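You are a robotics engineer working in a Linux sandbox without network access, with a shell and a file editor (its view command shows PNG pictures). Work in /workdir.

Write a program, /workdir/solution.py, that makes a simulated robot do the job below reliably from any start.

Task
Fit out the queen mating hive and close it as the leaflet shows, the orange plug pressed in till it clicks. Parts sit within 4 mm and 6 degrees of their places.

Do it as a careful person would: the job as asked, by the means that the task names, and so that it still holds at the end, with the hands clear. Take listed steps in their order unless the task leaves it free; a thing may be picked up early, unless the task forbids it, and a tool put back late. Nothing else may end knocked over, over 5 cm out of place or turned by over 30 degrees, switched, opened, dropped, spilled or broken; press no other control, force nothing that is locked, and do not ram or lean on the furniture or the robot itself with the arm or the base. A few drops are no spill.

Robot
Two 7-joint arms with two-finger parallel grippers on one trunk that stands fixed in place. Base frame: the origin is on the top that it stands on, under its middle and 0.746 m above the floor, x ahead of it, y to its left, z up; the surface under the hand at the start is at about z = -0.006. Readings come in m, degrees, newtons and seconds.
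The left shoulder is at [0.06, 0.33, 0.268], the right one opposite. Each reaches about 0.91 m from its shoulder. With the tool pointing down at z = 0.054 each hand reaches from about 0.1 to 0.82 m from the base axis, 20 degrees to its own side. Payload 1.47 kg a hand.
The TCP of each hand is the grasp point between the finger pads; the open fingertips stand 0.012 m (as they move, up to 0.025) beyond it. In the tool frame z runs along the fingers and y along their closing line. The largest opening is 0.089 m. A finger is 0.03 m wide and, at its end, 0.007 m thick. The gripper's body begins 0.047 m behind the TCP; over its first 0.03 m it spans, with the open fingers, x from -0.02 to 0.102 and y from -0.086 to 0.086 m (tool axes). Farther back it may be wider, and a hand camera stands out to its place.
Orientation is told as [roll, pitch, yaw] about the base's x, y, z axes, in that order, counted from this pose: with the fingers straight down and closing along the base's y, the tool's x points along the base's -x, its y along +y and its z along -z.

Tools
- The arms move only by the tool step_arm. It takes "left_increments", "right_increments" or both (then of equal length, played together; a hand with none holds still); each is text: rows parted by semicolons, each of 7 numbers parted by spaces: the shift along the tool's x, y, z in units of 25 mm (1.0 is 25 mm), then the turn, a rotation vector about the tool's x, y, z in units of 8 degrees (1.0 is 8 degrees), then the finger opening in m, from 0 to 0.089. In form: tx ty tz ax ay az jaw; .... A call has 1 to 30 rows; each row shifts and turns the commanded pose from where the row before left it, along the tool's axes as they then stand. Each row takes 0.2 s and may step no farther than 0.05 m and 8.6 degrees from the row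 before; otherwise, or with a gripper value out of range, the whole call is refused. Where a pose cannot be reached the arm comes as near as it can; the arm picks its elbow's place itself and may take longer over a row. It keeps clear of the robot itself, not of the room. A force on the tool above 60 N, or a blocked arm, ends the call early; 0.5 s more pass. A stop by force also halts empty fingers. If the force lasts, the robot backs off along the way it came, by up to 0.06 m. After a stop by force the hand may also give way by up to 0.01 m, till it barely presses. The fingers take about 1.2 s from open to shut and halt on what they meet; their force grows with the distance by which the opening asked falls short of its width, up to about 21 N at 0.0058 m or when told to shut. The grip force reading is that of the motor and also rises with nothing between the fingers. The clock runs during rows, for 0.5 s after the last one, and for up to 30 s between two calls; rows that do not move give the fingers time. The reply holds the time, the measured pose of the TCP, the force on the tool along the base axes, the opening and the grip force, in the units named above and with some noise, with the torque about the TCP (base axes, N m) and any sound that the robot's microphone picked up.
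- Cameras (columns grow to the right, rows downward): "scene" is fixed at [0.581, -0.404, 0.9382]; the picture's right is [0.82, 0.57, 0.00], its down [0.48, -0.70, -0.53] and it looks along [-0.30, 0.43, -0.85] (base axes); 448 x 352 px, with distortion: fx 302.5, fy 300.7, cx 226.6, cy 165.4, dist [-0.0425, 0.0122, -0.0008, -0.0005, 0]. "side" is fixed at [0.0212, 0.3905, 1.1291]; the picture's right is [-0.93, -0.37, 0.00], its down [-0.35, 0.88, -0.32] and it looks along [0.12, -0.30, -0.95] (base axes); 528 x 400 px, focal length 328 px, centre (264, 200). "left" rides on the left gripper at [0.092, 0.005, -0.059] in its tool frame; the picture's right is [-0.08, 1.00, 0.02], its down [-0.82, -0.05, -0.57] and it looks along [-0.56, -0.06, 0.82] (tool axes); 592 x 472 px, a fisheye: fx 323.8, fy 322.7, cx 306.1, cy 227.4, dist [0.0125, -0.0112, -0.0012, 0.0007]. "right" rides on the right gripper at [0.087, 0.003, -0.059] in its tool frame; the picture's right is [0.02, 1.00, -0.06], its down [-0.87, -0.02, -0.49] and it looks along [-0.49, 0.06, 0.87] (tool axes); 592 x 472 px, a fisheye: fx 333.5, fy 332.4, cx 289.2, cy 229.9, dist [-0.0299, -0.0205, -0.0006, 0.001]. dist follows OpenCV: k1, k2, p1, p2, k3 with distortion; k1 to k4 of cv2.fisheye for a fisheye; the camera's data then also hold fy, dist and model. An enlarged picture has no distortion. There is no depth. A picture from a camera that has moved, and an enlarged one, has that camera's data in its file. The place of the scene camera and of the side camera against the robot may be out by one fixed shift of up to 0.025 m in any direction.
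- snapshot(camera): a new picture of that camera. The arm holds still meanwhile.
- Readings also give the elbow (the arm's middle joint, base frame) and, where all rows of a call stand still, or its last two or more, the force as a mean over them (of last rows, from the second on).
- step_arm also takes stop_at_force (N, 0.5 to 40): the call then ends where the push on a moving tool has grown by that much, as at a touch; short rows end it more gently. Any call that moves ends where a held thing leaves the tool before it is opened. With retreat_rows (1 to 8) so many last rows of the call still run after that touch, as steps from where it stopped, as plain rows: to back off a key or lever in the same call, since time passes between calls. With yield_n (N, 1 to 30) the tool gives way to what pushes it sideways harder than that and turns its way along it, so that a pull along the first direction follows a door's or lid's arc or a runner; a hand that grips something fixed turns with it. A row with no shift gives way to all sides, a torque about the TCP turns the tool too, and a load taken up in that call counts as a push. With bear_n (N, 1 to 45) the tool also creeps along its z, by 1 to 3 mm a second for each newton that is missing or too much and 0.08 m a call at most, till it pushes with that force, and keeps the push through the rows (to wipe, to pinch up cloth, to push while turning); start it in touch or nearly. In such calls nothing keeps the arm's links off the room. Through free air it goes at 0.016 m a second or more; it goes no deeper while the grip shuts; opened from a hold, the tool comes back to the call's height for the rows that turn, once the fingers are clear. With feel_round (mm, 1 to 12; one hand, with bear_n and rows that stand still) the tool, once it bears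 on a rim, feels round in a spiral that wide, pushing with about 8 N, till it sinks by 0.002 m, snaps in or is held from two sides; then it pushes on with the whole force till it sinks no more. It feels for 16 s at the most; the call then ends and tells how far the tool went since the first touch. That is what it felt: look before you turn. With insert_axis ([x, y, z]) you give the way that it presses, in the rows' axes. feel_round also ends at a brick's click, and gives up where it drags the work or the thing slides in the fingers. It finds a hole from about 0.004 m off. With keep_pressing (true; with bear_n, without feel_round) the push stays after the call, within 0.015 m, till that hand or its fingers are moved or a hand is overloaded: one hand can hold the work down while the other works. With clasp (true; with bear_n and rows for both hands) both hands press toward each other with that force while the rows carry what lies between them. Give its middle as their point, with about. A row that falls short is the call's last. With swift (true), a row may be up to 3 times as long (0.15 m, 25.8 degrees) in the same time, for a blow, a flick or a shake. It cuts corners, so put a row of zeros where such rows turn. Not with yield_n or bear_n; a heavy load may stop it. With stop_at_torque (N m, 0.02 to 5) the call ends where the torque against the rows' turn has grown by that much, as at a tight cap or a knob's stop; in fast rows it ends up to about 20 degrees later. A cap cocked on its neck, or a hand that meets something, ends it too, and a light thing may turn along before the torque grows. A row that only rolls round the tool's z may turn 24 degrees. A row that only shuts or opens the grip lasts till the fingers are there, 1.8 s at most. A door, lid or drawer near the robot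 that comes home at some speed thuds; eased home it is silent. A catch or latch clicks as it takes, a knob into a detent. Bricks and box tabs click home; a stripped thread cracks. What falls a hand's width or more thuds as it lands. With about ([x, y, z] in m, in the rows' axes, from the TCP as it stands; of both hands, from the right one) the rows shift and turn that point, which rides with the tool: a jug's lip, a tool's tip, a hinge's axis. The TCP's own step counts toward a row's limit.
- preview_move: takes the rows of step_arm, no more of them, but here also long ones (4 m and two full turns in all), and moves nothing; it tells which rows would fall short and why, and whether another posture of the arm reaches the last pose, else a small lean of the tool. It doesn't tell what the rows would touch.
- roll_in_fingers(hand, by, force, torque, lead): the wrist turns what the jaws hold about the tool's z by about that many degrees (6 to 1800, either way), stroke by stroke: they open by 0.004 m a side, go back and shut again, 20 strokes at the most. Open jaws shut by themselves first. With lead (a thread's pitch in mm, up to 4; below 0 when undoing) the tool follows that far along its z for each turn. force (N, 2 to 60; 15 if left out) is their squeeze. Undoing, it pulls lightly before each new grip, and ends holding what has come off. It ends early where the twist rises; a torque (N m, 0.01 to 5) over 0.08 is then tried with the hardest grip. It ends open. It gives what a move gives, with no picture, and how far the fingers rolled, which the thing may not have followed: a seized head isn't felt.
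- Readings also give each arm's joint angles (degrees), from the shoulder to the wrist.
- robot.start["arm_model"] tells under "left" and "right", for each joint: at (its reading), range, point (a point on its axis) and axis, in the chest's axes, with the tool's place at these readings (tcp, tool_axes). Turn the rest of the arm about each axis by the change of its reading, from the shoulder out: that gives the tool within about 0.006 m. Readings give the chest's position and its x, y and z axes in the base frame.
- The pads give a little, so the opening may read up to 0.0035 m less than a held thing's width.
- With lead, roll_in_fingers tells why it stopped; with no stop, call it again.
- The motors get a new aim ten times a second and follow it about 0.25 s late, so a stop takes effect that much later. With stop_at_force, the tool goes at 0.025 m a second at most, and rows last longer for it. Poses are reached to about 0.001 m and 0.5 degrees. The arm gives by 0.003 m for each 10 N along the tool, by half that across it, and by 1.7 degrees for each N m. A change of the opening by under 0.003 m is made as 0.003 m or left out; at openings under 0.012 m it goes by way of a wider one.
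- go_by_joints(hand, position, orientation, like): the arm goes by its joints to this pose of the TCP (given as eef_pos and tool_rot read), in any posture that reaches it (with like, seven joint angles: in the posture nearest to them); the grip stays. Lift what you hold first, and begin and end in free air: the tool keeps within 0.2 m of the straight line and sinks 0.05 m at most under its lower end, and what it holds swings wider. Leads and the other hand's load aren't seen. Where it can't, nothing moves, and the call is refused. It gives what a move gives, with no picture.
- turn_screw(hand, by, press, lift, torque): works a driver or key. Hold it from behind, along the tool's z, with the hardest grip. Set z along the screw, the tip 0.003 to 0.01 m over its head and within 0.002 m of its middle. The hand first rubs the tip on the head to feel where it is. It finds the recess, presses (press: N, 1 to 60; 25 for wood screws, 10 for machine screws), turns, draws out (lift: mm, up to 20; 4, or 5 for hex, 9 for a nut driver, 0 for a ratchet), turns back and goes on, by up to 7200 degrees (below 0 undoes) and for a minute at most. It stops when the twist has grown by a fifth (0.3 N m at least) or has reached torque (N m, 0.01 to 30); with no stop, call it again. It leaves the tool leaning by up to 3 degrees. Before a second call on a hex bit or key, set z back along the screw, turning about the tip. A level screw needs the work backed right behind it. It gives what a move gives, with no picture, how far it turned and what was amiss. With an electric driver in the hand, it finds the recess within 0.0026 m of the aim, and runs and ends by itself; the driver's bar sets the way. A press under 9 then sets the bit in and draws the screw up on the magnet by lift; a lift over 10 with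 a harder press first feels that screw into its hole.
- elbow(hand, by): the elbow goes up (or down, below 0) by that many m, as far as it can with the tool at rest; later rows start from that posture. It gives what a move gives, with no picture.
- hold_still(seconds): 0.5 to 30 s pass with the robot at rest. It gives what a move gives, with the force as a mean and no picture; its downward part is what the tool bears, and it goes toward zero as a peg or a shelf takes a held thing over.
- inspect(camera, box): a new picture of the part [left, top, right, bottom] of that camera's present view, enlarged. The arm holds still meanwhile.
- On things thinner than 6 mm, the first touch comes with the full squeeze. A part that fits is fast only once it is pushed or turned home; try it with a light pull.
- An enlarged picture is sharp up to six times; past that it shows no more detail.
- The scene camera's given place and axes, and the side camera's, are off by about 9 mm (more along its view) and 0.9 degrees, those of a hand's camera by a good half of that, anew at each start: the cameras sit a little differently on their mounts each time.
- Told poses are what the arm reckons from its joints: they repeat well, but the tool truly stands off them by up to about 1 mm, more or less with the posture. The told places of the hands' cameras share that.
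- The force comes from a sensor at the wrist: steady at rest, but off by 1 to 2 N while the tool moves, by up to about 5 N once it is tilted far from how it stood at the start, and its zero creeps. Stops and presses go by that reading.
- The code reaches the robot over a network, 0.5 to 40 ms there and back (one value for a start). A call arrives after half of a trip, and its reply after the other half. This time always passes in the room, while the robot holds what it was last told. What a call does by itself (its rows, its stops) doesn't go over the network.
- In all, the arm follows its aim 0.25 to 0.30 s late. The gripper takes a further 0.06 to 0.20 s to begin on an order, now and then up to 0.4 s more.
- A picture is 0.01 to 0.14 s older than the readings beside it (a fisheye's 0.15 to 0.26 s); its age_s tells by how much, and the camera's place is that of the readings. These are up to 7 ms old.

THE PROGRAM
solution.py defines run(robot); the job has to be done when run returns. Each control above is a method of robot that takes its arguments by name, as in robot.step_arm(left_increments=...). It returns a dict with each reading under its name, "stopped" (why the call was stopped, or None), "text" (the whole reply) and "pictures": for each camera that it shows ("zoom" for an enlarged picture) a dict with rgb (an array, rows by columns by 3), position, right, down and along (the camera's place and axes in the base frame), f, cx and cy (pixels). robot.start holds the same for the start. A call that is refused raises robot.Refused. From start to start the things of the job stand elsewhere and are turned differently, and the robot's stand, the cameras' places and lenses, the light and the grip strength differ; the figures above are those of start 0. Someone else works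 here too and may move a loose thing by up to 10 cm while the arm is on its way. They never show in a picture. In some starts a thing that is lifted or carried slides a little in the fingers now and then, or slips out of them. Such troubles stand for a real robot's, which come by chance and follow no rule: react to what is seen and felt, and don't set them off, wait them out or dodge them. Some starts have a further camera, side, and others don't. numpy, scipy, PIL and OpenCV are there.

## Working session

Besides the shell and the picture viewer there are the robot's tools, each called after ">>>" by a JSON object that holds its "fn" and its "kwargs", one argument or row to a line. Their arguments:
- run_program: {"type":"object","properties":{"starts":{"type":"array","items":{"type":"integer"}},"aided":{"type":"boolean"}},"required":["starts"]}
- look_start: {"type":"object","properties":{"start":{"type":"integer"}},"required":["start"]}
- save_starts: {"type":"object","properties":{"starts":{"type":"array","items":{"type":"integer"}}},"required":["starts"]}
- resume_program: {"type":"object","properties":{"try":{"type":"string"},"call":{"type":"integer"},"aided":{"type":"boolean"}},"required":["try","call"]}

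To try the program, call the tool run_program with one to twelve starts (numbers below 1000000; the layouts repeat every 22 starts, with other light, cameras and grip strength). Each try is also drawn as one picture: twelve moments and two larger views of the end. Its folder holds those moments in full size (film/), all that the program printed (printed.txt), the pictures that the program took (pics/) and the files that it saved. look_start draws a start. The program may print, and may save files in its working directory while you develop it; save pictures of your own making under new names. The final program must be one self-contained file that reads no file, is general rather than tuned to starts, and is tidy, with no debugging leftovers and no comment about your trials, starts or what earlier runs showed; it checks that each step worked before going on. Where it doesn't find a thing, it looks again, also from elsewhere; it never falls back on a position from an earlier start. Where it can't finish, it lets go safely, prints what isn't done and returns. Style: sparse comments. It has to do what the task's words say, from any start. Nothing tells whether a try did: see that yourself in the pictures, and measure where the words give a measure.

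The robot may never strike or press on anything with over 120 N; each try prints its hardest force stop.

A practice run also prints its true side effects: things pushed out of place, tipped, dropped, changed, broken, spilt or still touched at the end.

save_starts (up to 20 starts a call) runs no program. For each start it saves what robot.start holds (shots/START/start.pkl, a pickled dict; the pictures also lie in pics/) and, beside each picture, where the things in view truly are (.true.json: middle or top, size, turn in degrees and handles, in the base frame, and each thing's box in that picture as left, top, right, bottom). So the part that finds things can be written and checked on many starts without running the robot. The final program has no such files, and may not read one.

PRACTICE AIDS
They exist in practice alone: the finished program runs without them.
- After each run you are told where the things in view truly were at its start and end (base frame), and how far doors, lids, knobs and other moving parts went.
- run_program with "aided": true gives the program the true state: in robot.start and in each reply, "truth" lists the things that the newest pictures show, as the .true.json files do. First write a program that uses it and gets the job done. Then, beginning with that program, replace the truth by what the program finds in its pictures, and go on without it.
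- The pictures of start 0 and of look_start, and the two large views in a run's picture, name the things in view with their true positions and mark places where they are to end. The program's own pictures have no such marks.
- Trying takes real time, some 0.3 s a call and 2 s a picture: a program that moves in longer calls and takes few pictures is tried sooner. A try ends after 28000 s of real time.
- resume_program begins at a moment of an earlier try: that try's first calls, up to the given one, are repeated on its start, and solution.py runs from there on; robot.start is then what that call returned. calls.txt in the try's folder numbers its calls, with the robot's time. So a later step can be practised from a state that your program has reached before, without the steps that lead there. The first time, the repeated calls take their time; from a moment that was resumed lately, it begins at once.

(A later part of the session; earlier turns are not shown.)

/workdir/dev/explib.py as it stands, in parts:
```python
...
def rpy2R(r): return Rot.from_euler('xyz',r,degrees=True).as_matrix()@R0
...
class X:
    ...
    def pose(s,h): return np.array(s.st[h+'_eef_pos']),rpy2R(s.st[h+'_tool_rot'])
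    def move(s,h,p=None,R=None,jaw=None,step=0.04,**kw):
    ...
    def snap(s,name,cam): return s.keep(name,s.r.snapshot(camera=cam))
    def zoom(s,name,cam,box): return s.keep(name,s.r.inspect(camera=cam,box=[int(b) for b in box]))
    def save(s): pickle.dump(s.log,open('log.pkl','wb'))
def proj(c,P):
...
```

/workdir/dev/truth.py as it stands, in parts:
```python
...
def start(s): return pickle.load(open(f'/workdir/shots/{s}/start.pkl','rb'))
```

View /workdir/view/a.jpg

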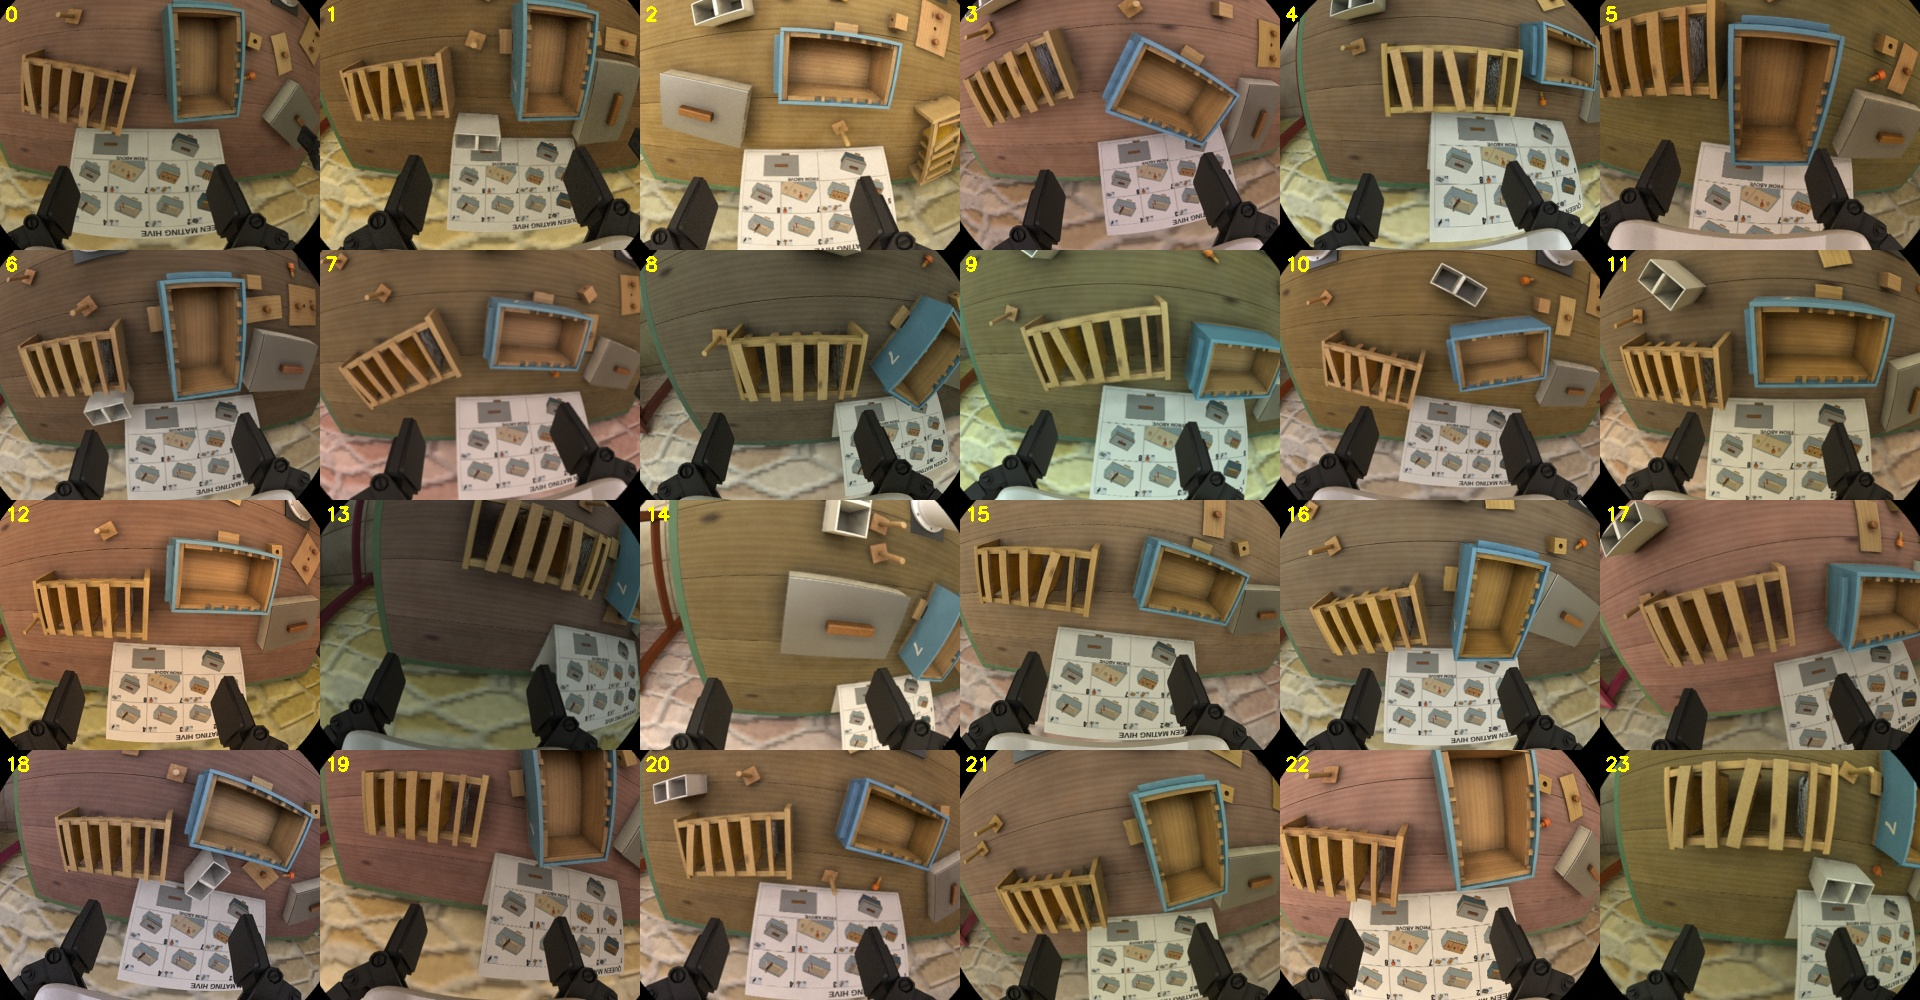

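View /workdir/view/b.jpg

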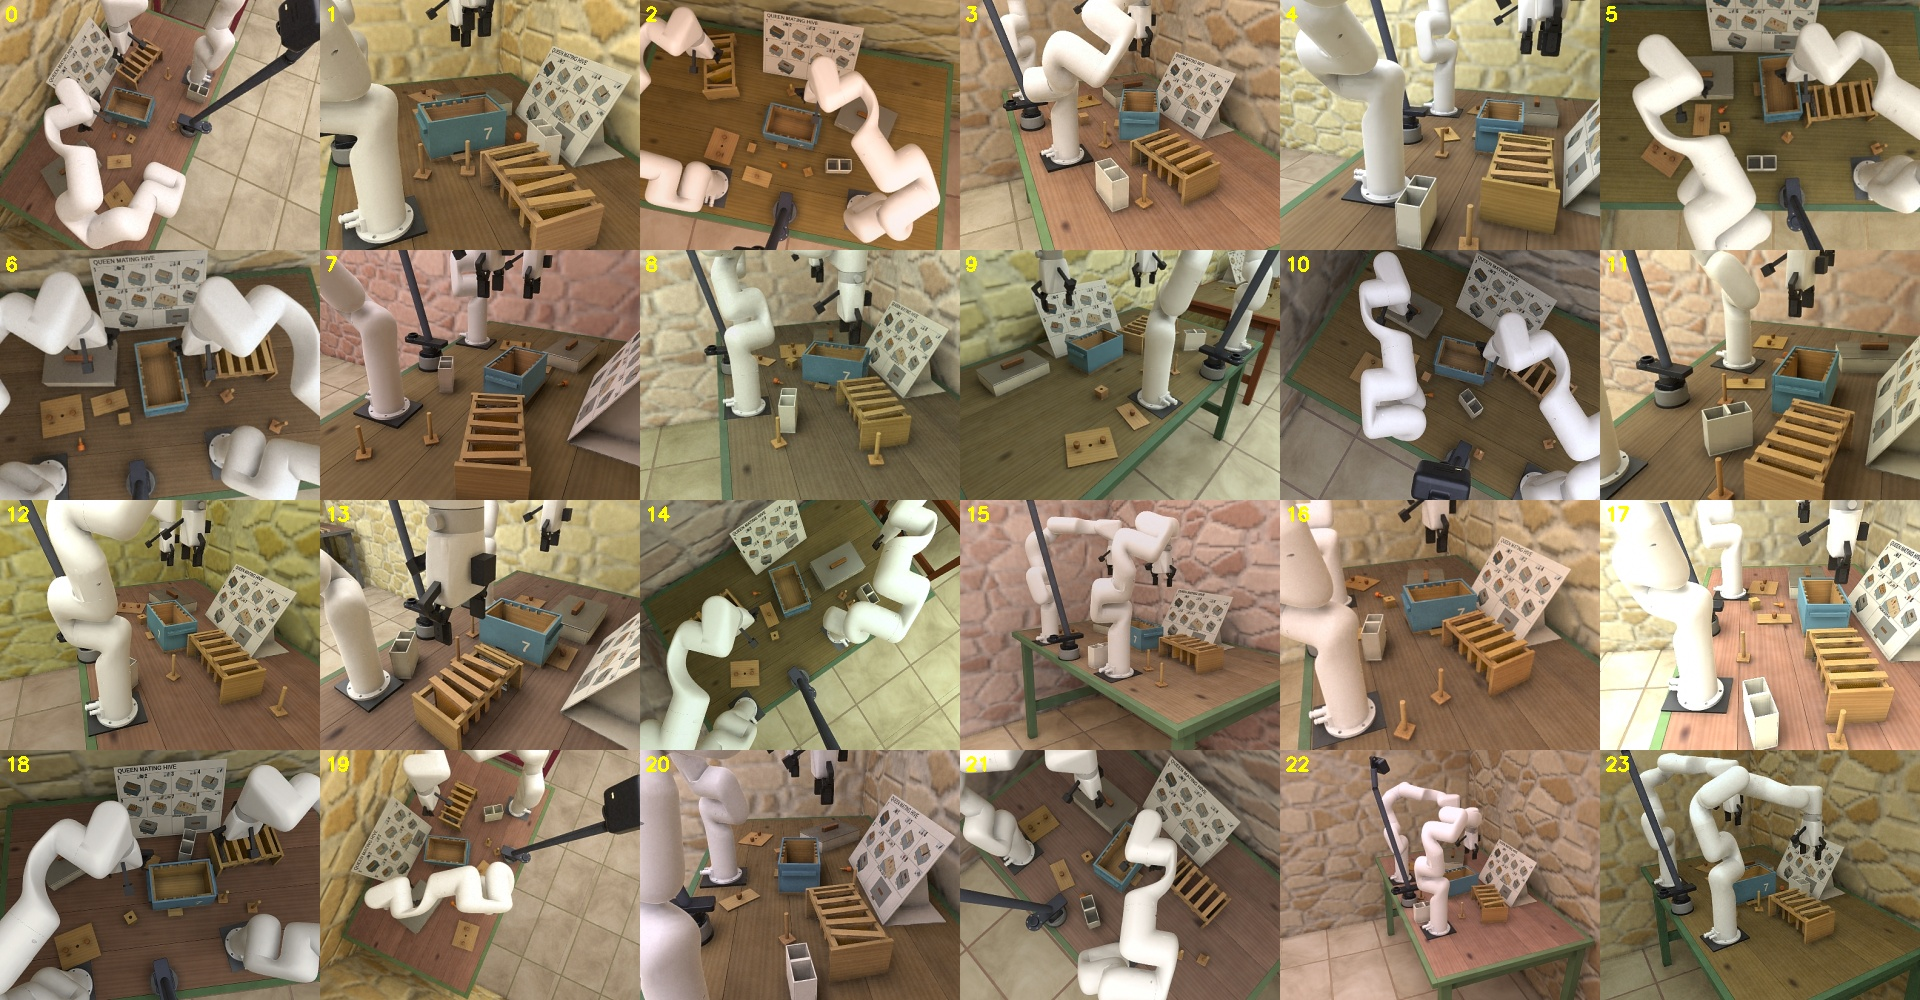

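```bash
cd /workdir; cat >> dev/explib.py <<'E'
def mount(robot,h):
    c=robot.start['pictures'][h]; R=rpy2R(robot.start[h+'_tool_rot']); p=np.array(robot.start[h+'_eef_pos'])
    return R.T@(c['position']-p), R.T@np.stack([c['right'],c['down'],c['along']],1)
def toolR(yaw,pitch=0,roll=0): return rpy2R([roll,pitch,yaw])
def view(x,h,name,P,yaw,pitch,dist,rad,zsafe=0.27,snap=False):
    c,A=mount(x.r,h); R=toolR(yaw,pitch); P=np.array(P,float)
    d=A[:,2]-0.25*A[:,1]; d/=np.linalg.norm(d)
    p=P-R@d*dist-R@c
    p0,Ra=x.pose(h); z=max(zsafe,p[2])
    if p0[2]<zsafe: x.move(h,[p0[0],p0[1],zsafe])
    y0=x.yaw.get(h,0)
    if abs(yaw-y0)>120:
        x.move(h,[(p[0]+p0[0])/2,(p[1]+p0[1])/2,z],toolR((yaw+y0)/2,0))
    x.yaw[h]=yaw
    x.move(h,[p[0],p[1],z],R)
    if z>p[2]: x.move(h,p,R)
    q,Rq=x.pose(h)
    print(name,h,np.round(p,3),'err',np.round(q-p,4),np.round(np.degrees(Rot.from_matrix(Rq.T@R).magnitude()),1),x.st[h+'_joint angles'],x.st[h+'_elbow'],[l for l in x.st['text'].split('\n') if not l.startswith(('left_','right_','chest','clock'))])
    cam=dict(x.r.start['pictures'][h]); W=Rq@A
    cam.update(position=q+Rq@c,right=W[:,0],down=W[:,1],along=W[:,2])
    if snap: x.snap(name,h)
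    u,v=proj(cam,P)[0]; w=rad/np.linalg.norm(P-cam['position'])*cam['f']
    try: x.zoom(name,h,[max(0,u-w),max(0,v-w),min(591,u+w),min(471,v+w)])
    except x.r.Refused as e: print('refused',e)
E
cat dev/explib.py > solution.py; cat >> solution.py <<'E'
def run(robot):
    x=X(robot); x.yaw={}
    T={t['name']:t for t in robot.start['truth']}
    g=lambda n,z:[*T[n]['centre'][:2],z]
    x.move('left',[0.3,0.45,0.35])
    B=g('blue hive box',0.09)
    for yaw,pitch in [(0,0),(5,20),(95,20),(95,0),(95,-20),(185,0),(185,20),(275,0),(275,-15)]:
        view(x,'right','box',B,yaw,pitch,0.3,0.16,snap=True)
    for yaw,pitch,dx in [(275,-10,0.06),(275,-10,-0.06),(95,-10,0.06),(95,-10,-0.06)]:
        view(x,'right','boxz',np.array(B)+[dx,0.06*np.sin(np.radians(yaw)),0.01],yaw,pitch,0.25,0.07)
    for yaw,pitch in [(164,0),(74,20),(74,-20),(-16,0),(-16,-30),(30,-30)]:
        view(x,'right','stand',g('frame stand',0.08),yaw,pitch,0.28,0.15)
    for yaw,pitch in [(90,0),(160,-20),(220,0)]:
        view(x,'right','float',[0.234,-0.27,0.04],yaw,pitch,0.28,0.06)
    for yaw,pitch in [(220,-20),(180,-10),(150,-25)]:
        view(x,'right','feeder',g('white syrup feeder',0.06),yaw,pitch,0.32,0.09)
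    x.move('right',[0.3,-0.3,0.35]); x.move('right',[0.25,-0.5,0.35],toolR(90))
    for yaw,pitch in [(0,0),(95,20),(185,0),(265,-15)]:
        view(x,'left','box',B,yaw,pitch,0.3,0.16,snap=True)
    for n,z,rad,vs in [('orange queen cell plug',0.005,0.035,[(270,0),(180,-20),(90,20),(0,-25)]),('plug block',0.015,0.04,[(0,0),(180,0)]),('narrow feeder lid',0.005,0.085,[(206,-25),(116,0),(26,20)]),
        ('hive roof',0.05,0.16,[(60,20),(60,-25),(150,0),(-20,-20)]),('crown board',0.005,0.11,[(61,-15),(151,20),(151,-25),(241,-20)])]:
        for yaw,pitch in vs: view(x,'left',n,g(n,z),yaw,pitch,0.3 if rad>.1 else 0.26,rad)
    x.save()
E
```

```text
(no output)
```

>>> {"fn": "run_program", "kwargs": {
  "starts": [0],
  "aided": true
}}

```text
start 0: the program ran to its end; ended at 135 s after 148 calls; force stops 0; side effects: none; picture: runs/005_start0/film.png
truly, at the start (base frame, m): blue hive box middle [0.348, 0.046, 0.057], turned -175.0 degrees; comb frame middle [0.43, -0.218, 0.058], turned 74.0 degrees; comb frame middle [0.417, -0.265, 0.058], turned 74.0 degrees; comb frame middle [0.404, -0.313, 0.058], turned 74.0 degrees; comb frame middle [0.39, -0.361, 0.058], turned -93.0 degrees; wire queen excluder middle [0.443, -0.173, 0.055], turned -106.0 degrees; white syrup feeder middle [0.021, -0.202, 0.046], turned 87.0 degrees; cork float middle [0.234, -0.27, 0.043], turned 162.0 degrees; cork float middle [0.091, 0.03, 0.043], turned 145.0 degrees; crown board middle [0.204, 0.497, 0.009], turned 151.0 degrees; narrow feeder lid middle [0.301, 0.321, 0.009], turned 116.0 degrees; hive roof middle [0.518, 0.447, 0.036], turned -120.0 degrees; orange queen cell plug middle [0.394, 0.194, 0.003], turned -93.0 degrees; plug block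 middle [0.285, 0.185, 0.012], turned -98.0 degrees; frame stand middle [0.417, -0.264, 0.042], turned -106.0 degrees; leaflet middle [0.665, -0.087, 0.131], turned -91.0 degrees
truly, at the end (base frame, m): blue hive box middle [0.348, 0.046, 0.057], turned -175.0 degrees; comb frame middle [0.43, -0.218, 0.058], turned 74.0 degrees; comb frame middle [0.417, -0.265, 0.058], turned 74.0 degrees; comb frame middle [0.404, -0.313, 0.058], turned 74.0 degrees; comb frame middle [0.392, -0.352, 0.058], turned -99.0 degrees; wire queen excluder middle [0.443, -0.173, 0.055], turned -106.0 degrees; white syrup feeder middle [0.021, -0.202, 0.046], turned 87.0 degrees; cork float middle [0.234, -0.27, 0.043], turned 162.0 degrees; cork float middle [0.091, 0.03, 0.043], turned 145.0 degrees; crown board middle [0.204, 0.497, 0.009], turned 151.0 degrees; narrow feeder lid middle [0.301, 0.321, 0.009], turned 116.0 degrees; hive roof middle [0.518, 0.447, 0.036], turned -120.0 degrees; orange queen cell plug middle [0.394, 0.194, 0.003], turned -93.0 degrees; frame stand middle [0.417, -0.264, 0.042], turned -106.0 degrees; plug block middle [0.285, 0.185, 0.012], turned -98.0 degrees
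[-0.0006  0.0004 -0.0006] 0.2 [15.2, -49.6, -11.6, 162.0, -9.5, 67.4, -52.5] [-0.1201, 0.3899, 0.4968] ["left joints allow a turn about the tool's z of: [180.0, -270.0]"]
narrow feeder lid left [0.356 0.354 0.178] err [-0.0007  0.0007 -0.0007] 0.6 [52.1, -26.3, -56.5, 138.2, -12.8, 76.4, -146.6] [0.031, 0.4391, 0.5439] ["left joints allow a turn about the tool's z of: [80.0, -340.0]"]
hive roof left [0.544 0.506 0.263] err [-0.0008  0.0005  0.0006] 0.3 [17.5, 35.3, -62.8, 79.7, 37.0, 102.6, -163.7] [0.2542, 0.3179, 0.493] ["left joints allow a turn about the tool's z of: [10.0, -350.0]"]
hive roof left [0.459 0.359 0.246] err [-0.0006 -0.0001 -0.0007] 0.3 [112.3, 54.1, -117.8, 139.6, 33.2, 57.2, -146.5] [0.0179, 0.1057, 0.4589] ["left joints allow a turn about the tool's z of: [70.0, -350.0]"]
hive roof left [0.525 0.434 0.272] err [ 0.0017 -0.0006 -0.0003] 0.5 [63.6, 47.0, -102.4, 105.8, 45.4, 88.2, -76.7] [0.198, 0.168, 0.4759] ["left joints allow a turn about the tool's z of: [170.0, -270.0]"]
hive roof left [0.438 0.484 0.254] err [ 0.0246 -0.0153  0.0165] 47.9 [154.5, 17.0, -175.0, 129.9, 4.4, 57.8, -175.5] [0.03, 0.3101, 0.5631] ['left hand out of reach, approached as far as the arm can: row 1 (row 1: joint 3, 7 at its end (1 is at the shoulder); short by 0.006 m and 8.0 degrees)', "left joints allow a turn about the tool's z of: [0.0, -360.0]"]
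crown board left [0.164 0.44  0.216] err [0.0185 0.002  0.0542] 2.3 [136.3, 85.3, -175.2, 163.4, 0.6, 87.7, -164.0] [-0.145, 0.128, 0.344] ["left hand out of reach, approached as far as the arm can: row 1 (row 1: the arm would meet the robot's body; short by 0.028 m and 1.0 degrees)", "left joints allow a turn about the tool's z of: [10.0, -20.0]"]
crown board left [0.145 0.522 0.218] err [ 0.0311 -0.0657  0.0518] 80.1 [124.3, 79.1, -175.7, 161.1, 5.2, 87.7, -159.4] [-0.093, 0.0978, 0.3749] ["left hand out of reach, approached as far as the arm can: row 1 (row 1: the arm would meet the robot's body; short by 0.009 m and 8.0 degrees)", "left joints allow a turn about the tool's z of: [10.0, 0.0]"]
crown board left [0.293 0.44  0.201] err [-0.0003  0.0007  0.0003] 0.3 [95.5, 59.9, -119.2, 144.6, 25.0, 84.3, -79.3] [0.0829, 0.086, 0.4369] ["left joints allow a turn about the tool's z of: [130.0, -290.0]"]
crown board left [0.253 0.57  0.209] err [-0.0001  0.0005 -0.0004] 0.4 [42.8, 48.2, -112.6, 129.4, 35.0, 96.1, -28.7] [0.2429, 0.226, 0.4781] ["left joints allow a turn about the tool's z of: [170.0, -250.0]"]
```

```bash
cd /workdir; cut -c1-330 runs/005_start0/printed.txt; ls -la runs/005_start0
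```

```text
box right [0.356 0.023 0.32 ] err [-0.     -0.0007  0.0005] 0.2 [52.0, -3.7, -1.9, 105.8, -0.2, 78.0, -129.9] [0.082, -0.304, 0.564] ["right joints allow a turn about the tool's z of: [300.0, -40.0]"]
box right [0.436 0.031 0.303] err [ 0.0003  0.0001 -0.0008] 0.3 [42.3, 24.4, -5.7, 71.4, 13.3, 101.4, -147.4] [0.1881, -0.2199, 0.513] ["right joints allow a turn about the tool's z of: [340.0, -30.0]"]
box right [0.363 0.134 0.303] err [ 0.0128 -0.0189 -0.0017] 15.7 [28.6, 69.6, 111.7, 49.8, -85.4, 139.2, -175.0] [0.2721, -0.159, 0.3889] ['right hand out of reach, approached as far as the arm can: row 11 (row 11: joint 7 at its end (1 is at the shoulder); short by 0.012 m and 8.0 degrees)', "right joints allow a turn about the
box right [0.37  0.056 0.32 ] err [ 0.0001 -0.0001 -0.0005] 0.5 [9.5, 91.1, 140.4, 90.9, -90.2, 140.2, -175.5] [0.3439, -0.2489, 0.3031] ["right joints allow a turn about the tool's z of: [350.0, 0.0]"]
box right [ 0.377 -0.023  0.309] err [-0.0007 -0.0003  0.0011] 0.3 [-1.1, 113.5, 156.3, 117.2, -90.4, 138.3, -175.7] [0.3479, -0.3138, 0.1951] ["right joints allow a turn about the tool's z of: [350.0, 0.0]"]
box right [0.338 0.068 0.32 ] err [ 0.0384 -0.0913 -0.0099] 91.5 [-1.0, 113.1, 156.1, 116.7, -90.3, 138.5, -175.6] [0.3491, -0.314, 0.1971] ['right hand out of reach, approached as far as the arm can: row 1 (row 1: joint 7 at its end (1 is at the shoulder); short by 0.008 m and 8.0 degrees)', "right joints allow a turn about the
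box right [0.26  0.061 0.303] err [ 0.1163 -0.0844  0.0067] 96.4 [-1.0, 113.1, 156.1, 116.7, -90.3, 138.5, -175.6] [0.3491, -0.314, 0.1971] ['right hand out of reach, approached as far as the arm can: row 1 (row 1: joint 7 at its end (1 is at the shoulder); short by 0.011 m and 7.0 degrees)', "right joints allow a turn about the
box right [0.326 0.036 0.32 ] err [ 0.0506 -0.0592 -0.0098] 179.8 [-1.0, 113.1, 156.1, 116.7, -90.3, 138.5, -175.6] [0.3491, -0.314, 0.1971] ['right hand out of reach, approached as far as the arm can: row 1 (row 1: joint 7 at its end (1 is at the shoulder); short by 0.003 m and 8.0 degrees)', "right joints allow a turn about th
box right [0.321 0.096 0.314] err [ 0.0558 -0.1188 -0.0041] 179.9 [-1.0, 113.1, 156.1, 116.7, -90.3, 138.5, -175.6] [0.3491, -0.314, 0.1971] ['right hand out of reach, approached as far as the arm can: row 1 (row 1: joint 7 at its end (1 is at the shoulder); short by 0.006 m and 8.0 degrees)', "right joints allow a turn about th
boxz right [ 0.388 -0.005  0.283] err [-0.0112 -0.0182  0.0273] 179.9 [-1.0, 113.1, 156.1, 116.7, -90.3, 138.5, -175.6] [0.3491, -0.314, 0.1971] ['right hand out of reach, approached as far as the arm can: row 1 (row 1: joint 7 at its end (1 is at the shoulder); short by 0.002 m and 8.0 degrees)', "right joints allow a turn abou
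boxz right [ 0.268 -0.005  0.283] err [ 0.1088 -0.0182  0.0273] 179.9 [-1.0, 113.1, 156.1, 116.7, -90.3, 138.5, -175.6] [0.3491, -0.314, 0.1971] ['right hand out of reach, approached as far as the arm can: row 1 (row 1: joint 7 at its end (1 is at the shoulder); short by 0.005 m and 8.0 degrees)', "right joints allow a turn abou
boxz right [0.428 0.097 0.283] err [-0.0516 -0.1174  0.0267] 9.5 [-2.1, 112.3, 154.5, 116.4, -89.6, 137.1, -175.4] [0.35, -0.3181, 0.201] ['right hand out of reach, approached as far as the arm can: row 1 (row 1: joint 7 at its end (1 is at the shoulder); short by 0.031 m and 2.0 degrees)', "right joints allow a turn about the t
boxz right [0.308 0.097 0.283] err [ 0.0004  0.0004 -0.0003] 0.3 [5.5, 97.8, 134.8, 106.5, -87.7, 125.3, -165.7] [0.3501, -0.2648, 0.2649] ["right joints allow a turn about the tool's z of: [340.0, 0.0]"]
stand right [ 0.41  -0.24   0.291] err [-0.0879  0.292  -0.0069] 60.7 [6.8, 105.1, 143.9, 110.1, -90.0, 136.4, -175.3] [0.348, -0.2641, 0.2331] ['right hand out of reach, approached as far as the arm can: row 2 (row 2: joint 7 at its end (1 is at the shoulder); short by 0.032 m and 6.0 degrees)', "right joints allow a turn about
refused -34 is not a number from 0 to 472
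stand right [ 0.461 -0.189  0.274] err [0.0003 0.0016 0.0013] 0.3 [-19.1, 94.0, 135.7, 98.1, -83.9, 155.8, -172.8] [0.351, -0.392, 0.285] ["right joints allow a turn about the tool's z of: [360.0, 0.0]"]
stand right [ 0.421 -0.327  0.283] err [ 0.0169  0.0607 -0.0035] 17.5 [-28.9, 112.6, 156.6, 117.8, -82.7, 155.8, -175.2] [0.323, -0.4519, 0.2] ["right hand out of reach, approached as far as the arm can: row 4 (row 4: the arm would meet the robot's body; short by 0.015 m and 4.0 degrees)", "right joints allow a turn about the to
stand right [ 0.424 -0.288  0.291] err [ 0.0004 -0.0011 -0.0004] 0.5 [-55.3, 95.0, 137.6, 119.1, -67.1, 133.5, -93.6] [0.2571, -0.5531, 0.2811] ["right joints allow a turn about the tool's z of: [320.0, -90.0]"]
stand right [ 0.321 -0.259  0.269] err [ 0.0007  0.0002 -0.0002] 0.3 [-61.4, 96.9, 149.3, 155.8, -67.8, 128.7, -77.3] [0.225, -0.5769, 0.278] ["right joints allow a turn about the tool's z of: [290.0, -110.0]"]
stand right [ 0.346 -0.33   0.269] err [-0.0004 -0.0003  0.0001] 0.3 [-96.2, 116.9, 143.0, 156.4, -65.5, 108.1, -154.9] [0.061, -0.6121, 0.1728] ["right joints allow a turn about the tool's z of: [360.0, -20.0]"]
float right [ 0.256 -0.257  0.251] err [-0.0008  0.0003 -0.0002] 0.4 [-62.4, 102.3, 144.1, 147.6, -45.8, 126.8, -175.3] [0.224, -0.5771, 0.2471] ["right joints allow a turn about the tool's z of: [360.0, 0.0]"]
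float right [ 0.297 -0.27   0.243] err [-0.0285  0.0092  0.0292] 47.7 [-31.3, 117.5, 158.9, 136.1, -42.8, 148.6, -175.7] [0.311, -0.4609, 0.1759] ['right hand out of reach, approached as far as the arm can: row 1 (row 1: joint 2, 7 at its end (1 is at the shoulder); short by 0.006 m and 7.0 degrees)', "right joints allow a turn 
float right [ 0.21  -0.262  0.251] err [0.0563 0.0017 0.023 ] 103.2 [-28.0, 117.6, 160.5, 135.5, -41.3, 150.3, -175.0] [0.318, -0.447, 0.1761] ['right hand out of reach, approached as far as the arm can: row 1 (row 1: joint 2, 7 at its end (1 is at the shoulder); short by 0.004 m and 6.0 degrees)', "right joints allow a turn abo
feeder right [ 0.069 -0.13   0.295] err [ 0.1968 -0.1294 -0.0214] 102.8 [-27.7, 117.5, 160.4, 135.5, -41.2, 150.3, -175.2] [0.318, -0.4461, 0.176] ["right hand out of reach, approached as far as the arm can: row 1 (row 1: the arm would meet the robot's body; short by 0.017 m and 7.0 degrees)", "right joints allow a turn about th
feeder right [ 0.062 -0.178  0.306] err [ 0.204  -0.0818 -0.0322] 62.5 [-27.7, 117.6, 160.5, 135.5, -41.2, 150.3, -175.2] [0.318, -0.4461, 0.176] ["right hand out of reach, approached as far as the arm can: row 1 (row 1: the arm would meet the robot's body; short by 0.028 m and 8.0 degrees)", "right joints allow a turn about the
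feeder right [ 0.122 -0.233  0.287] err [ 0.1434 -0.0271 -0.0133] 37.2 [-27.7, 117.5, 160.5, 135.5, -41.2, 150.3, -175.2] [0.318, -0.4461, 0.176] ["right hand out of reach, approached as far as the arm can: row 1 (row 1: the arm would meet the robot's body; short by 0.029 m and 7.0 degrees)", "right joints allow a turn about the
box left [0.335 0.053 0.312] err [ 0.0006  0.0004 -0.0004] 0.1 [92.2, -23.4, -39.1, 120.5, -14.7, 78.4, -121.4] [0.0959, 0.408, 0.5529] ["left joints allow a turn about the tool's z of: [100.0, -310.0]"]
box left [0.335 0.109 0.303] err [-0.0006 -0.0002  0.0006] 0.4 [63.7, -40.3, -26.9, 140.7, -3.6, 61.9, -43.7] [0.0131, 0.478, 0.5218] ["left joints allow a turn about the tool's z of: [180.0, -270.0]"]
box left [0.361 0.04  0.312] err [ 0.0003 -0.001  -0.0013] 0.2 [45.8, -11.6, -1.7, 115.7, -0.3, 76.0, 49.4] [0.0559, 0.3373, 0.5659] ["left joints allow a turn about the tool's z of: [230.0, -130.0]"]
box left [0.361 0.115 0.301] err [0.0004 0.0003 0.0008] 0.2 [32.3, -26.7, -4.0, 132.7, 12.8, 68.3, 109.6] [-0.0101, 0.378, 0.553] ["left joints allow a turn about the tool's z of: [350.0, -70.0]"]
orange queen cell plug left [0.4   0.193 0.189] err [ 0.0001 -0.0008  0.0005] 0.4 [26.2, -17.2, -3.8, 141.1, -1.8, 56.1, 113.7] [0.0291, 0.349, 0.5629] ["left joints allow a turn about the tool's z of: [340.0, -70.0]"]
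orange queen cell plug left [0.456 0.188 0.179] err [-0.0008  0.0001 -0.0006] 0.3 [30.9, 9.0, -15.0, 113.0, 7.8, 77.7, 12.4] [0.1492, 0.2919, 0.549] ["left joints allow a turn about the tool's z of: [190.0, -160.0]"]
orange queen cell plug left [0.388 0.258 0.178] err [0.0005 0.0004 0.0002] 0.2 [40.1, -29.6, -37.7, 150.7, 2.9, 51.3, -85.8] [-0.002, 0.4239, 0.5431] ["left joints allow a turn about the tool's z of: [140.0, -280.0]"]
orange queen cell plug left [0.317 0.2   0.173] err [-0.0003  0.0004 -0.0003] 0.3 [50.2, -54.4, -17.8, 172.4, -41.3, 47.3, -117.6] [-0.0621, 0.5011, 0.479] ["left joints allow a turn about the tool's z of: [70.0, -310.0]"]
plug block left [0.286 0.191 0.199] err [0.0002 0.     0.0008] 0.3 [59.9, -45.2, -25.2, 155.7, -18.7, 67.9, -131.2] [-0.0079, 0.4922, 0.508] ["left joints allow a turn about the tool's z of: [100.0, -360.0]"]
plug block left [0.284 0.179 0.199] err [ 0.0002  0.0002 -0.0004] 0.2 [15.2, -41.6, 16.9, 155.6, 12.1, 65.3, 22.8] [-0.095, 0.3561, 0.521] ["left joints allow a turn about the tool's z of: [280.0, -190.0]"]
narrow feeder lid left [0.373 0.35  0.173] err [-0.0008 -0.0005  0.0002] 0.2 [-1.7, -6.5, -7.0, 132.3, 6.7, 78.4, 14.8] [0.0779, 0.337, 0.565] ["left joints allow a turn about the tool's z of: [190.0, -160.0]"]
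narrow feeder lid left [0.295 0.32  0.189] err [-0.0006  0.0004 -0.0006] 0.2 [15.2, -49.6, -11.6, 162.0, -9.5, 67.4, -52.5] [-0.1201, 0.3899, 0.4968] ["left joints allow a turn about the tool's z of: [180.0, -270.0]"]
narrow feeder lid left [0.356 0.354 0.178] err [-0.0007  0.0007 -0.0007] 0.6 [52.1, -26.3, -56.5, 138.2, -12.8, 76.4, -146.6] [0.031, 0.4391, 0.5439] ["left joints allow a turn about the tool's z of: [80.0, -340.0]"]
hive roof left [0.544 0.506 0.263] err [-0.0008  0.0005  0.0006] 0.3 [17.5, 35.3, -62.8, 79.7, 37.0, 102.6, -163.7] [0.2542, 0.3179, 0.493] ["left joints allow a turn about the tool's z of: [10.0, -350.0]"]
hive roof left [0.459 0.359 0.246] err [-0.0006 -0.0001 -0.0007] 0.3 [112.3, 54.1, -117.8, 139.6, 33.2, 57.2, -146.5] [0.0179, 0.1057, 0.4589] ["left joints allow a turn about the tool's z of: [70.0, -350.0]"]
hive roof left [0.525 0.434 0.272] err [ 0.0017 -0.0006 -0.0003] 0.5 [63.6, 47.0, -102.4, 105.8, 45.4, 88.2, -76.7] [0.198, 0.168, 0.4759] ["left joints allow a turn about the tool's z of: [170.0, -270.0]"]
hive roof left [0.438 0.484 0.254] err [ 0.0246 -0.0153  0.0165] 47.9 [154.5, 17.0, -175.0, 129.9, 4.4, 57.8, -175.5] [0.03, 0.3101, 0.5631] ['left hand out of reach, approached as far as the arm can: row 1 (row 1: joint 3, 7 at its end (1 is at the shoulder); short by 0.006 m and 8.0 degrees)', "left joints allow a turn about t
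crown board left [0.164 0.44  0.216] err [0.0185 0.002  0.0542] 2.3 [136.3, 85.3, -175.2, 163.4, 0.6, 87.7, -164.0] [-0.145, 0.128, 0.344] ["left hand out of reach, approached as far as the arm can: row 1 (row 1: the arm would meet the robot's body; short by 0.028 m and 1.0 degrees)", "left joints allow a turn about the tool's z
crown board left [0.145 0.522 0.218] err [ 0.0311 -0.0657  0.0518] 80.1 [124.3, 79.1, -175.7, 161.1, 5.2, 87.7, -159.4] [-0.093, 0.0978, 0.3749] ["left hand out of reach, approached as far as the arm can: row 1 (row 1: the arm would meet the robot's body; short by 0.009 m and 8.0 degrees)", "left joints allow a turn about the to
crown board left [0.293 0.44  0.201] err [-0.0003  0.0007  0.0003] 0.3 [95.5, 59.9, -119.2, 144.6, 25.0, 84.3, -79.3] [0.0829, 0.086, 0.4369] ["left joints allow a turn about the tool's z of: [130.0, -290.0]"]
crown board left [0.253 0.57  0.209] err [-0.0001  0.0005 -0.0004] 0.4 [42.8, 48.2, -112.6, 129.4, 35.0, 96.1, -28.7] [0.2429, 0.226, 0.4781] ["left joints allow a turn about the tool's z of: [170.0, -250.0]"]
total 58668
drwxr-xr-x 4 agent agent     4096 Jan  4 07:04 .
drwxr-xr-x 5 agent agent     4096 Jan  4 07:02 ..
-rw-r--r-- 1 agent agent     2807 Jan  1  1970 calls.txt
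drwxr-xr-x 2 agent agent     4096 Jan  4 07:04 film
-rw-r--r-- 1 agent agent  1579669 Jan  1  1970 film.png
-rw-r--r-- 1 agent agent 58449099 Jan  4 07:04 log.pkl
drwxr-xr-x 2 agent agent     4096 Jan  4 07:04 pics
-rw-r--r-- 1 agent agent    12483 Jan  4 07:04 printed.txt
-rw-r--r-- 1 agent agent     5201 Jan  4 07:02 solution.py
```

```bash
cd /workdir/dev; cat > mont.py <<'E'
import cv2,numpy as np
def mont(ims,cols,size,path,labels=None):
    t=[]
    for i,im in enumerate(ims):
        k=size/max(im.shape[:2]); im=cv2.resize(np.ascontiguousarray(im[:,:,::-1]),None,fx=k,fy=k,interpolation=cv2.INTER_AREA if k<1 else cv2.INTER_CUBIC)
        if labels: cv2.putText(im,str(labels[i]),(5,18),0,0.55,(0,255,255),2)
        t.append(im)
    H=max(i.shape[0] for i in t);W=max(i.shape[1] for i in t)
    t=[np.pad(i,((0,H-i.shape[0]),(0,W-i.shape[1]),(0,0))) for i in t]
    while len(t)%cols: t.append(t[0]*0)
    cv2.imwrite(path,np.vstack([np.hstack(t[i:i+cols]) for i in range(0,len(t),cols)]))
E
python -c "
import pickle
from mont import *
L=pickle.load(open('../runs/005_start0/log.pkl','rb'))
print([(i,l[0][:8]) for i,l in enumerate(L)])
idx=[37,39,42,43,44,45,48,52,57]
mont([L[i][1]['pictures']['zoom']['rgb'] for i in idx],3,520,'../view/a.jpg',idx)
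"
```

```text
[(0, 'box'), (1, 'box'), (2, 'box'), (3, 'box'), (4, 'box'), (5, 'box'), (6, 'box'), (7, 'box'), (8, 'box'), (9, 'box'), (10, 'box'), (11, 'box'), (12, 'box'), (13, 'box'), (14, 'box'), (15, 'box'), (16, 'box'), (17, 'box'), (18, 'boxz'), (19, 'boxz'), (20, 'boxz'), (21, 'boxz'), (22, 'stand'), (23, 'stand'), (24, 'stand'), (25, 'stand'), (26, 'stand'), (27, 'float'), (28, 'float'), (29, 'float'), (30, 'feeder'), (31, 'feeder'), (32, 'feeder'), (33, 'box'), (34, 'box'), (35, 'box'), (36, 'box'), (37, 'box'), (38, 'box'), (39, 'box'), (40, 'box'), (41, 'orange q'), (42, 'orange q'), (43, 'orange q'), (44, 'orange q'), (45, 'plug blo'), (46, 'plug blo'), (47, 'narrow f'), (48, 'narrow f'), (49, 'narrow f'), (50, 'hive roo'), (51, 'hive roo'), (52, 'hive roo'), (53, 'hive roo'), (54, 'crown bo'), (55, 'crown bo'), (56, 'crown bo'), (57, 'crown bo')]Traceback (most recent call last):
  File "<string>", line 7, in <module>
    mont([L[i][1]['pictures']['zoom']['rgb'] for i in idx],3,520,'../view/a.jpg',idx)
          ~~~~~~~~~~~~~~~~~~~^^^^^^^^
KeyError: 'zoom'
```

View /workdir/view/a.jpg

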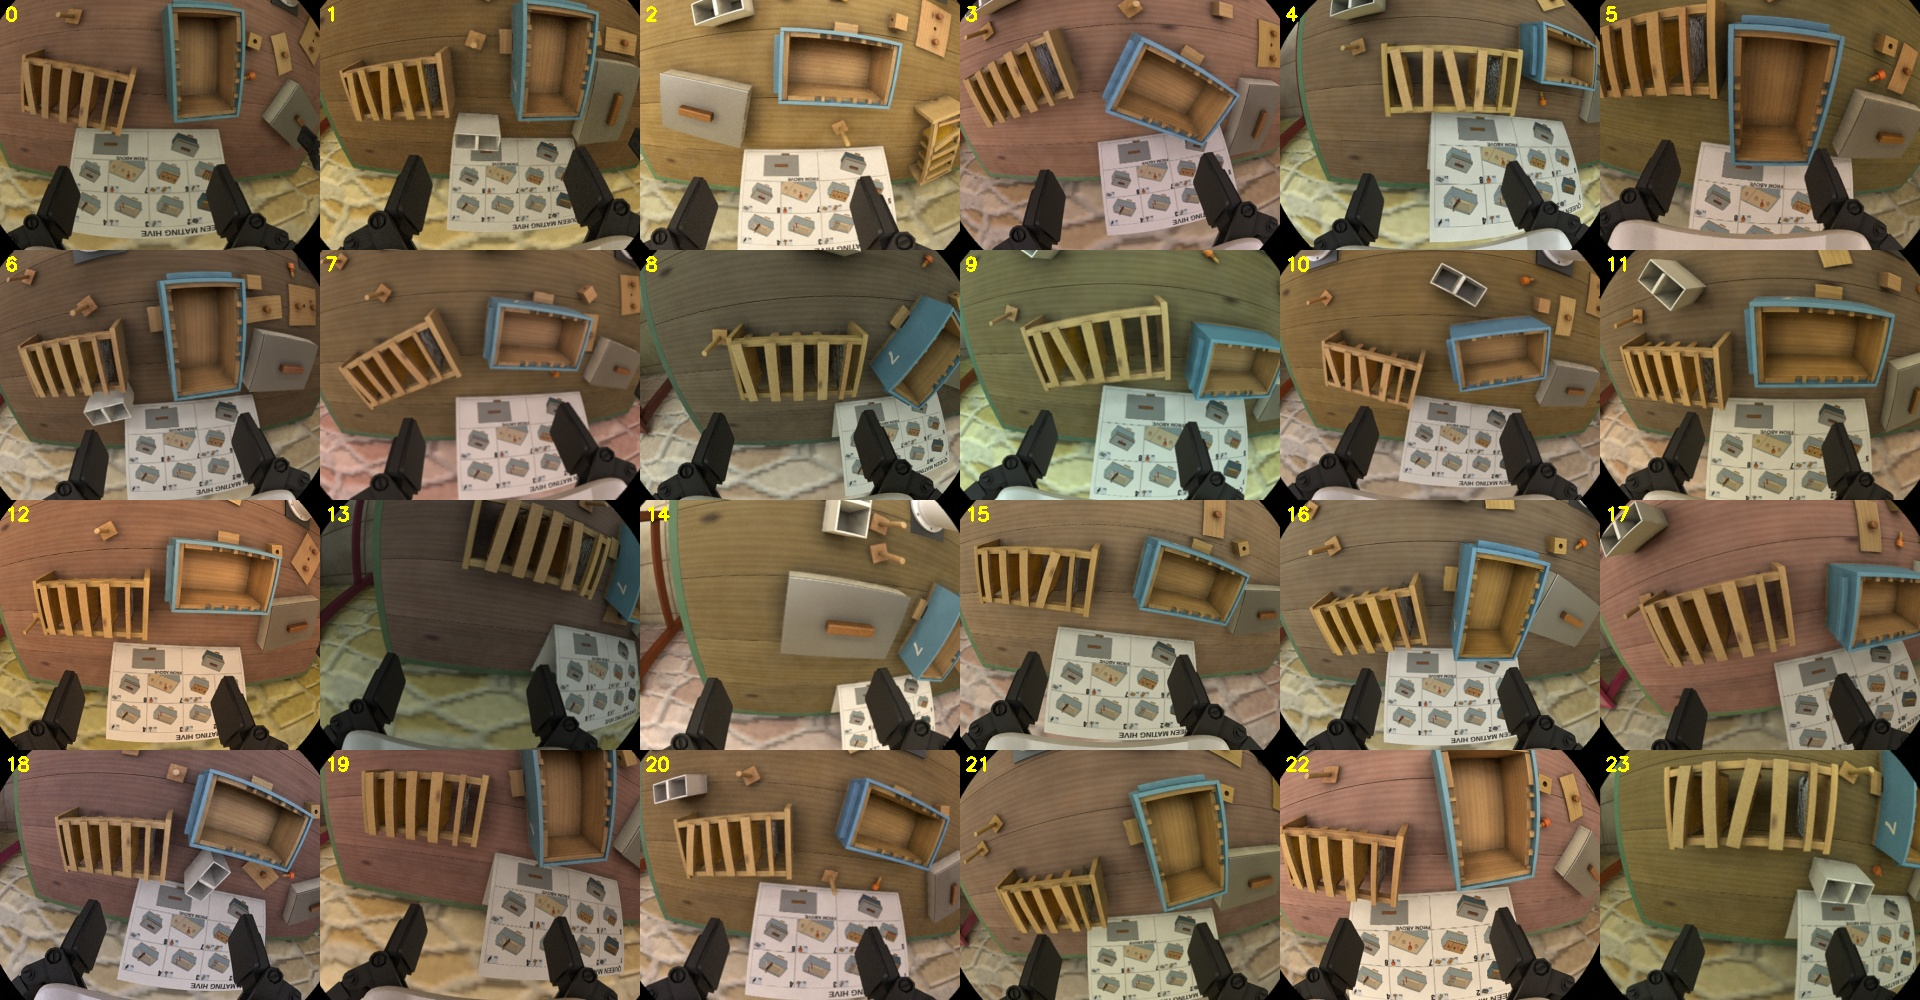

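```bash
cd /workdir/dev; python -c "
import pickle
from mont import *
L=pickle.load(open('../runs/005_start0/log.pkl','rb'))
idx=[36,40,42,43,25,27,48,51,57]
mont([L[i][1]['pictures']['zoom']['rgb'] for i in idx],3,520,'../view/c.jpg',idx)
"
```

```text
(no output)
```

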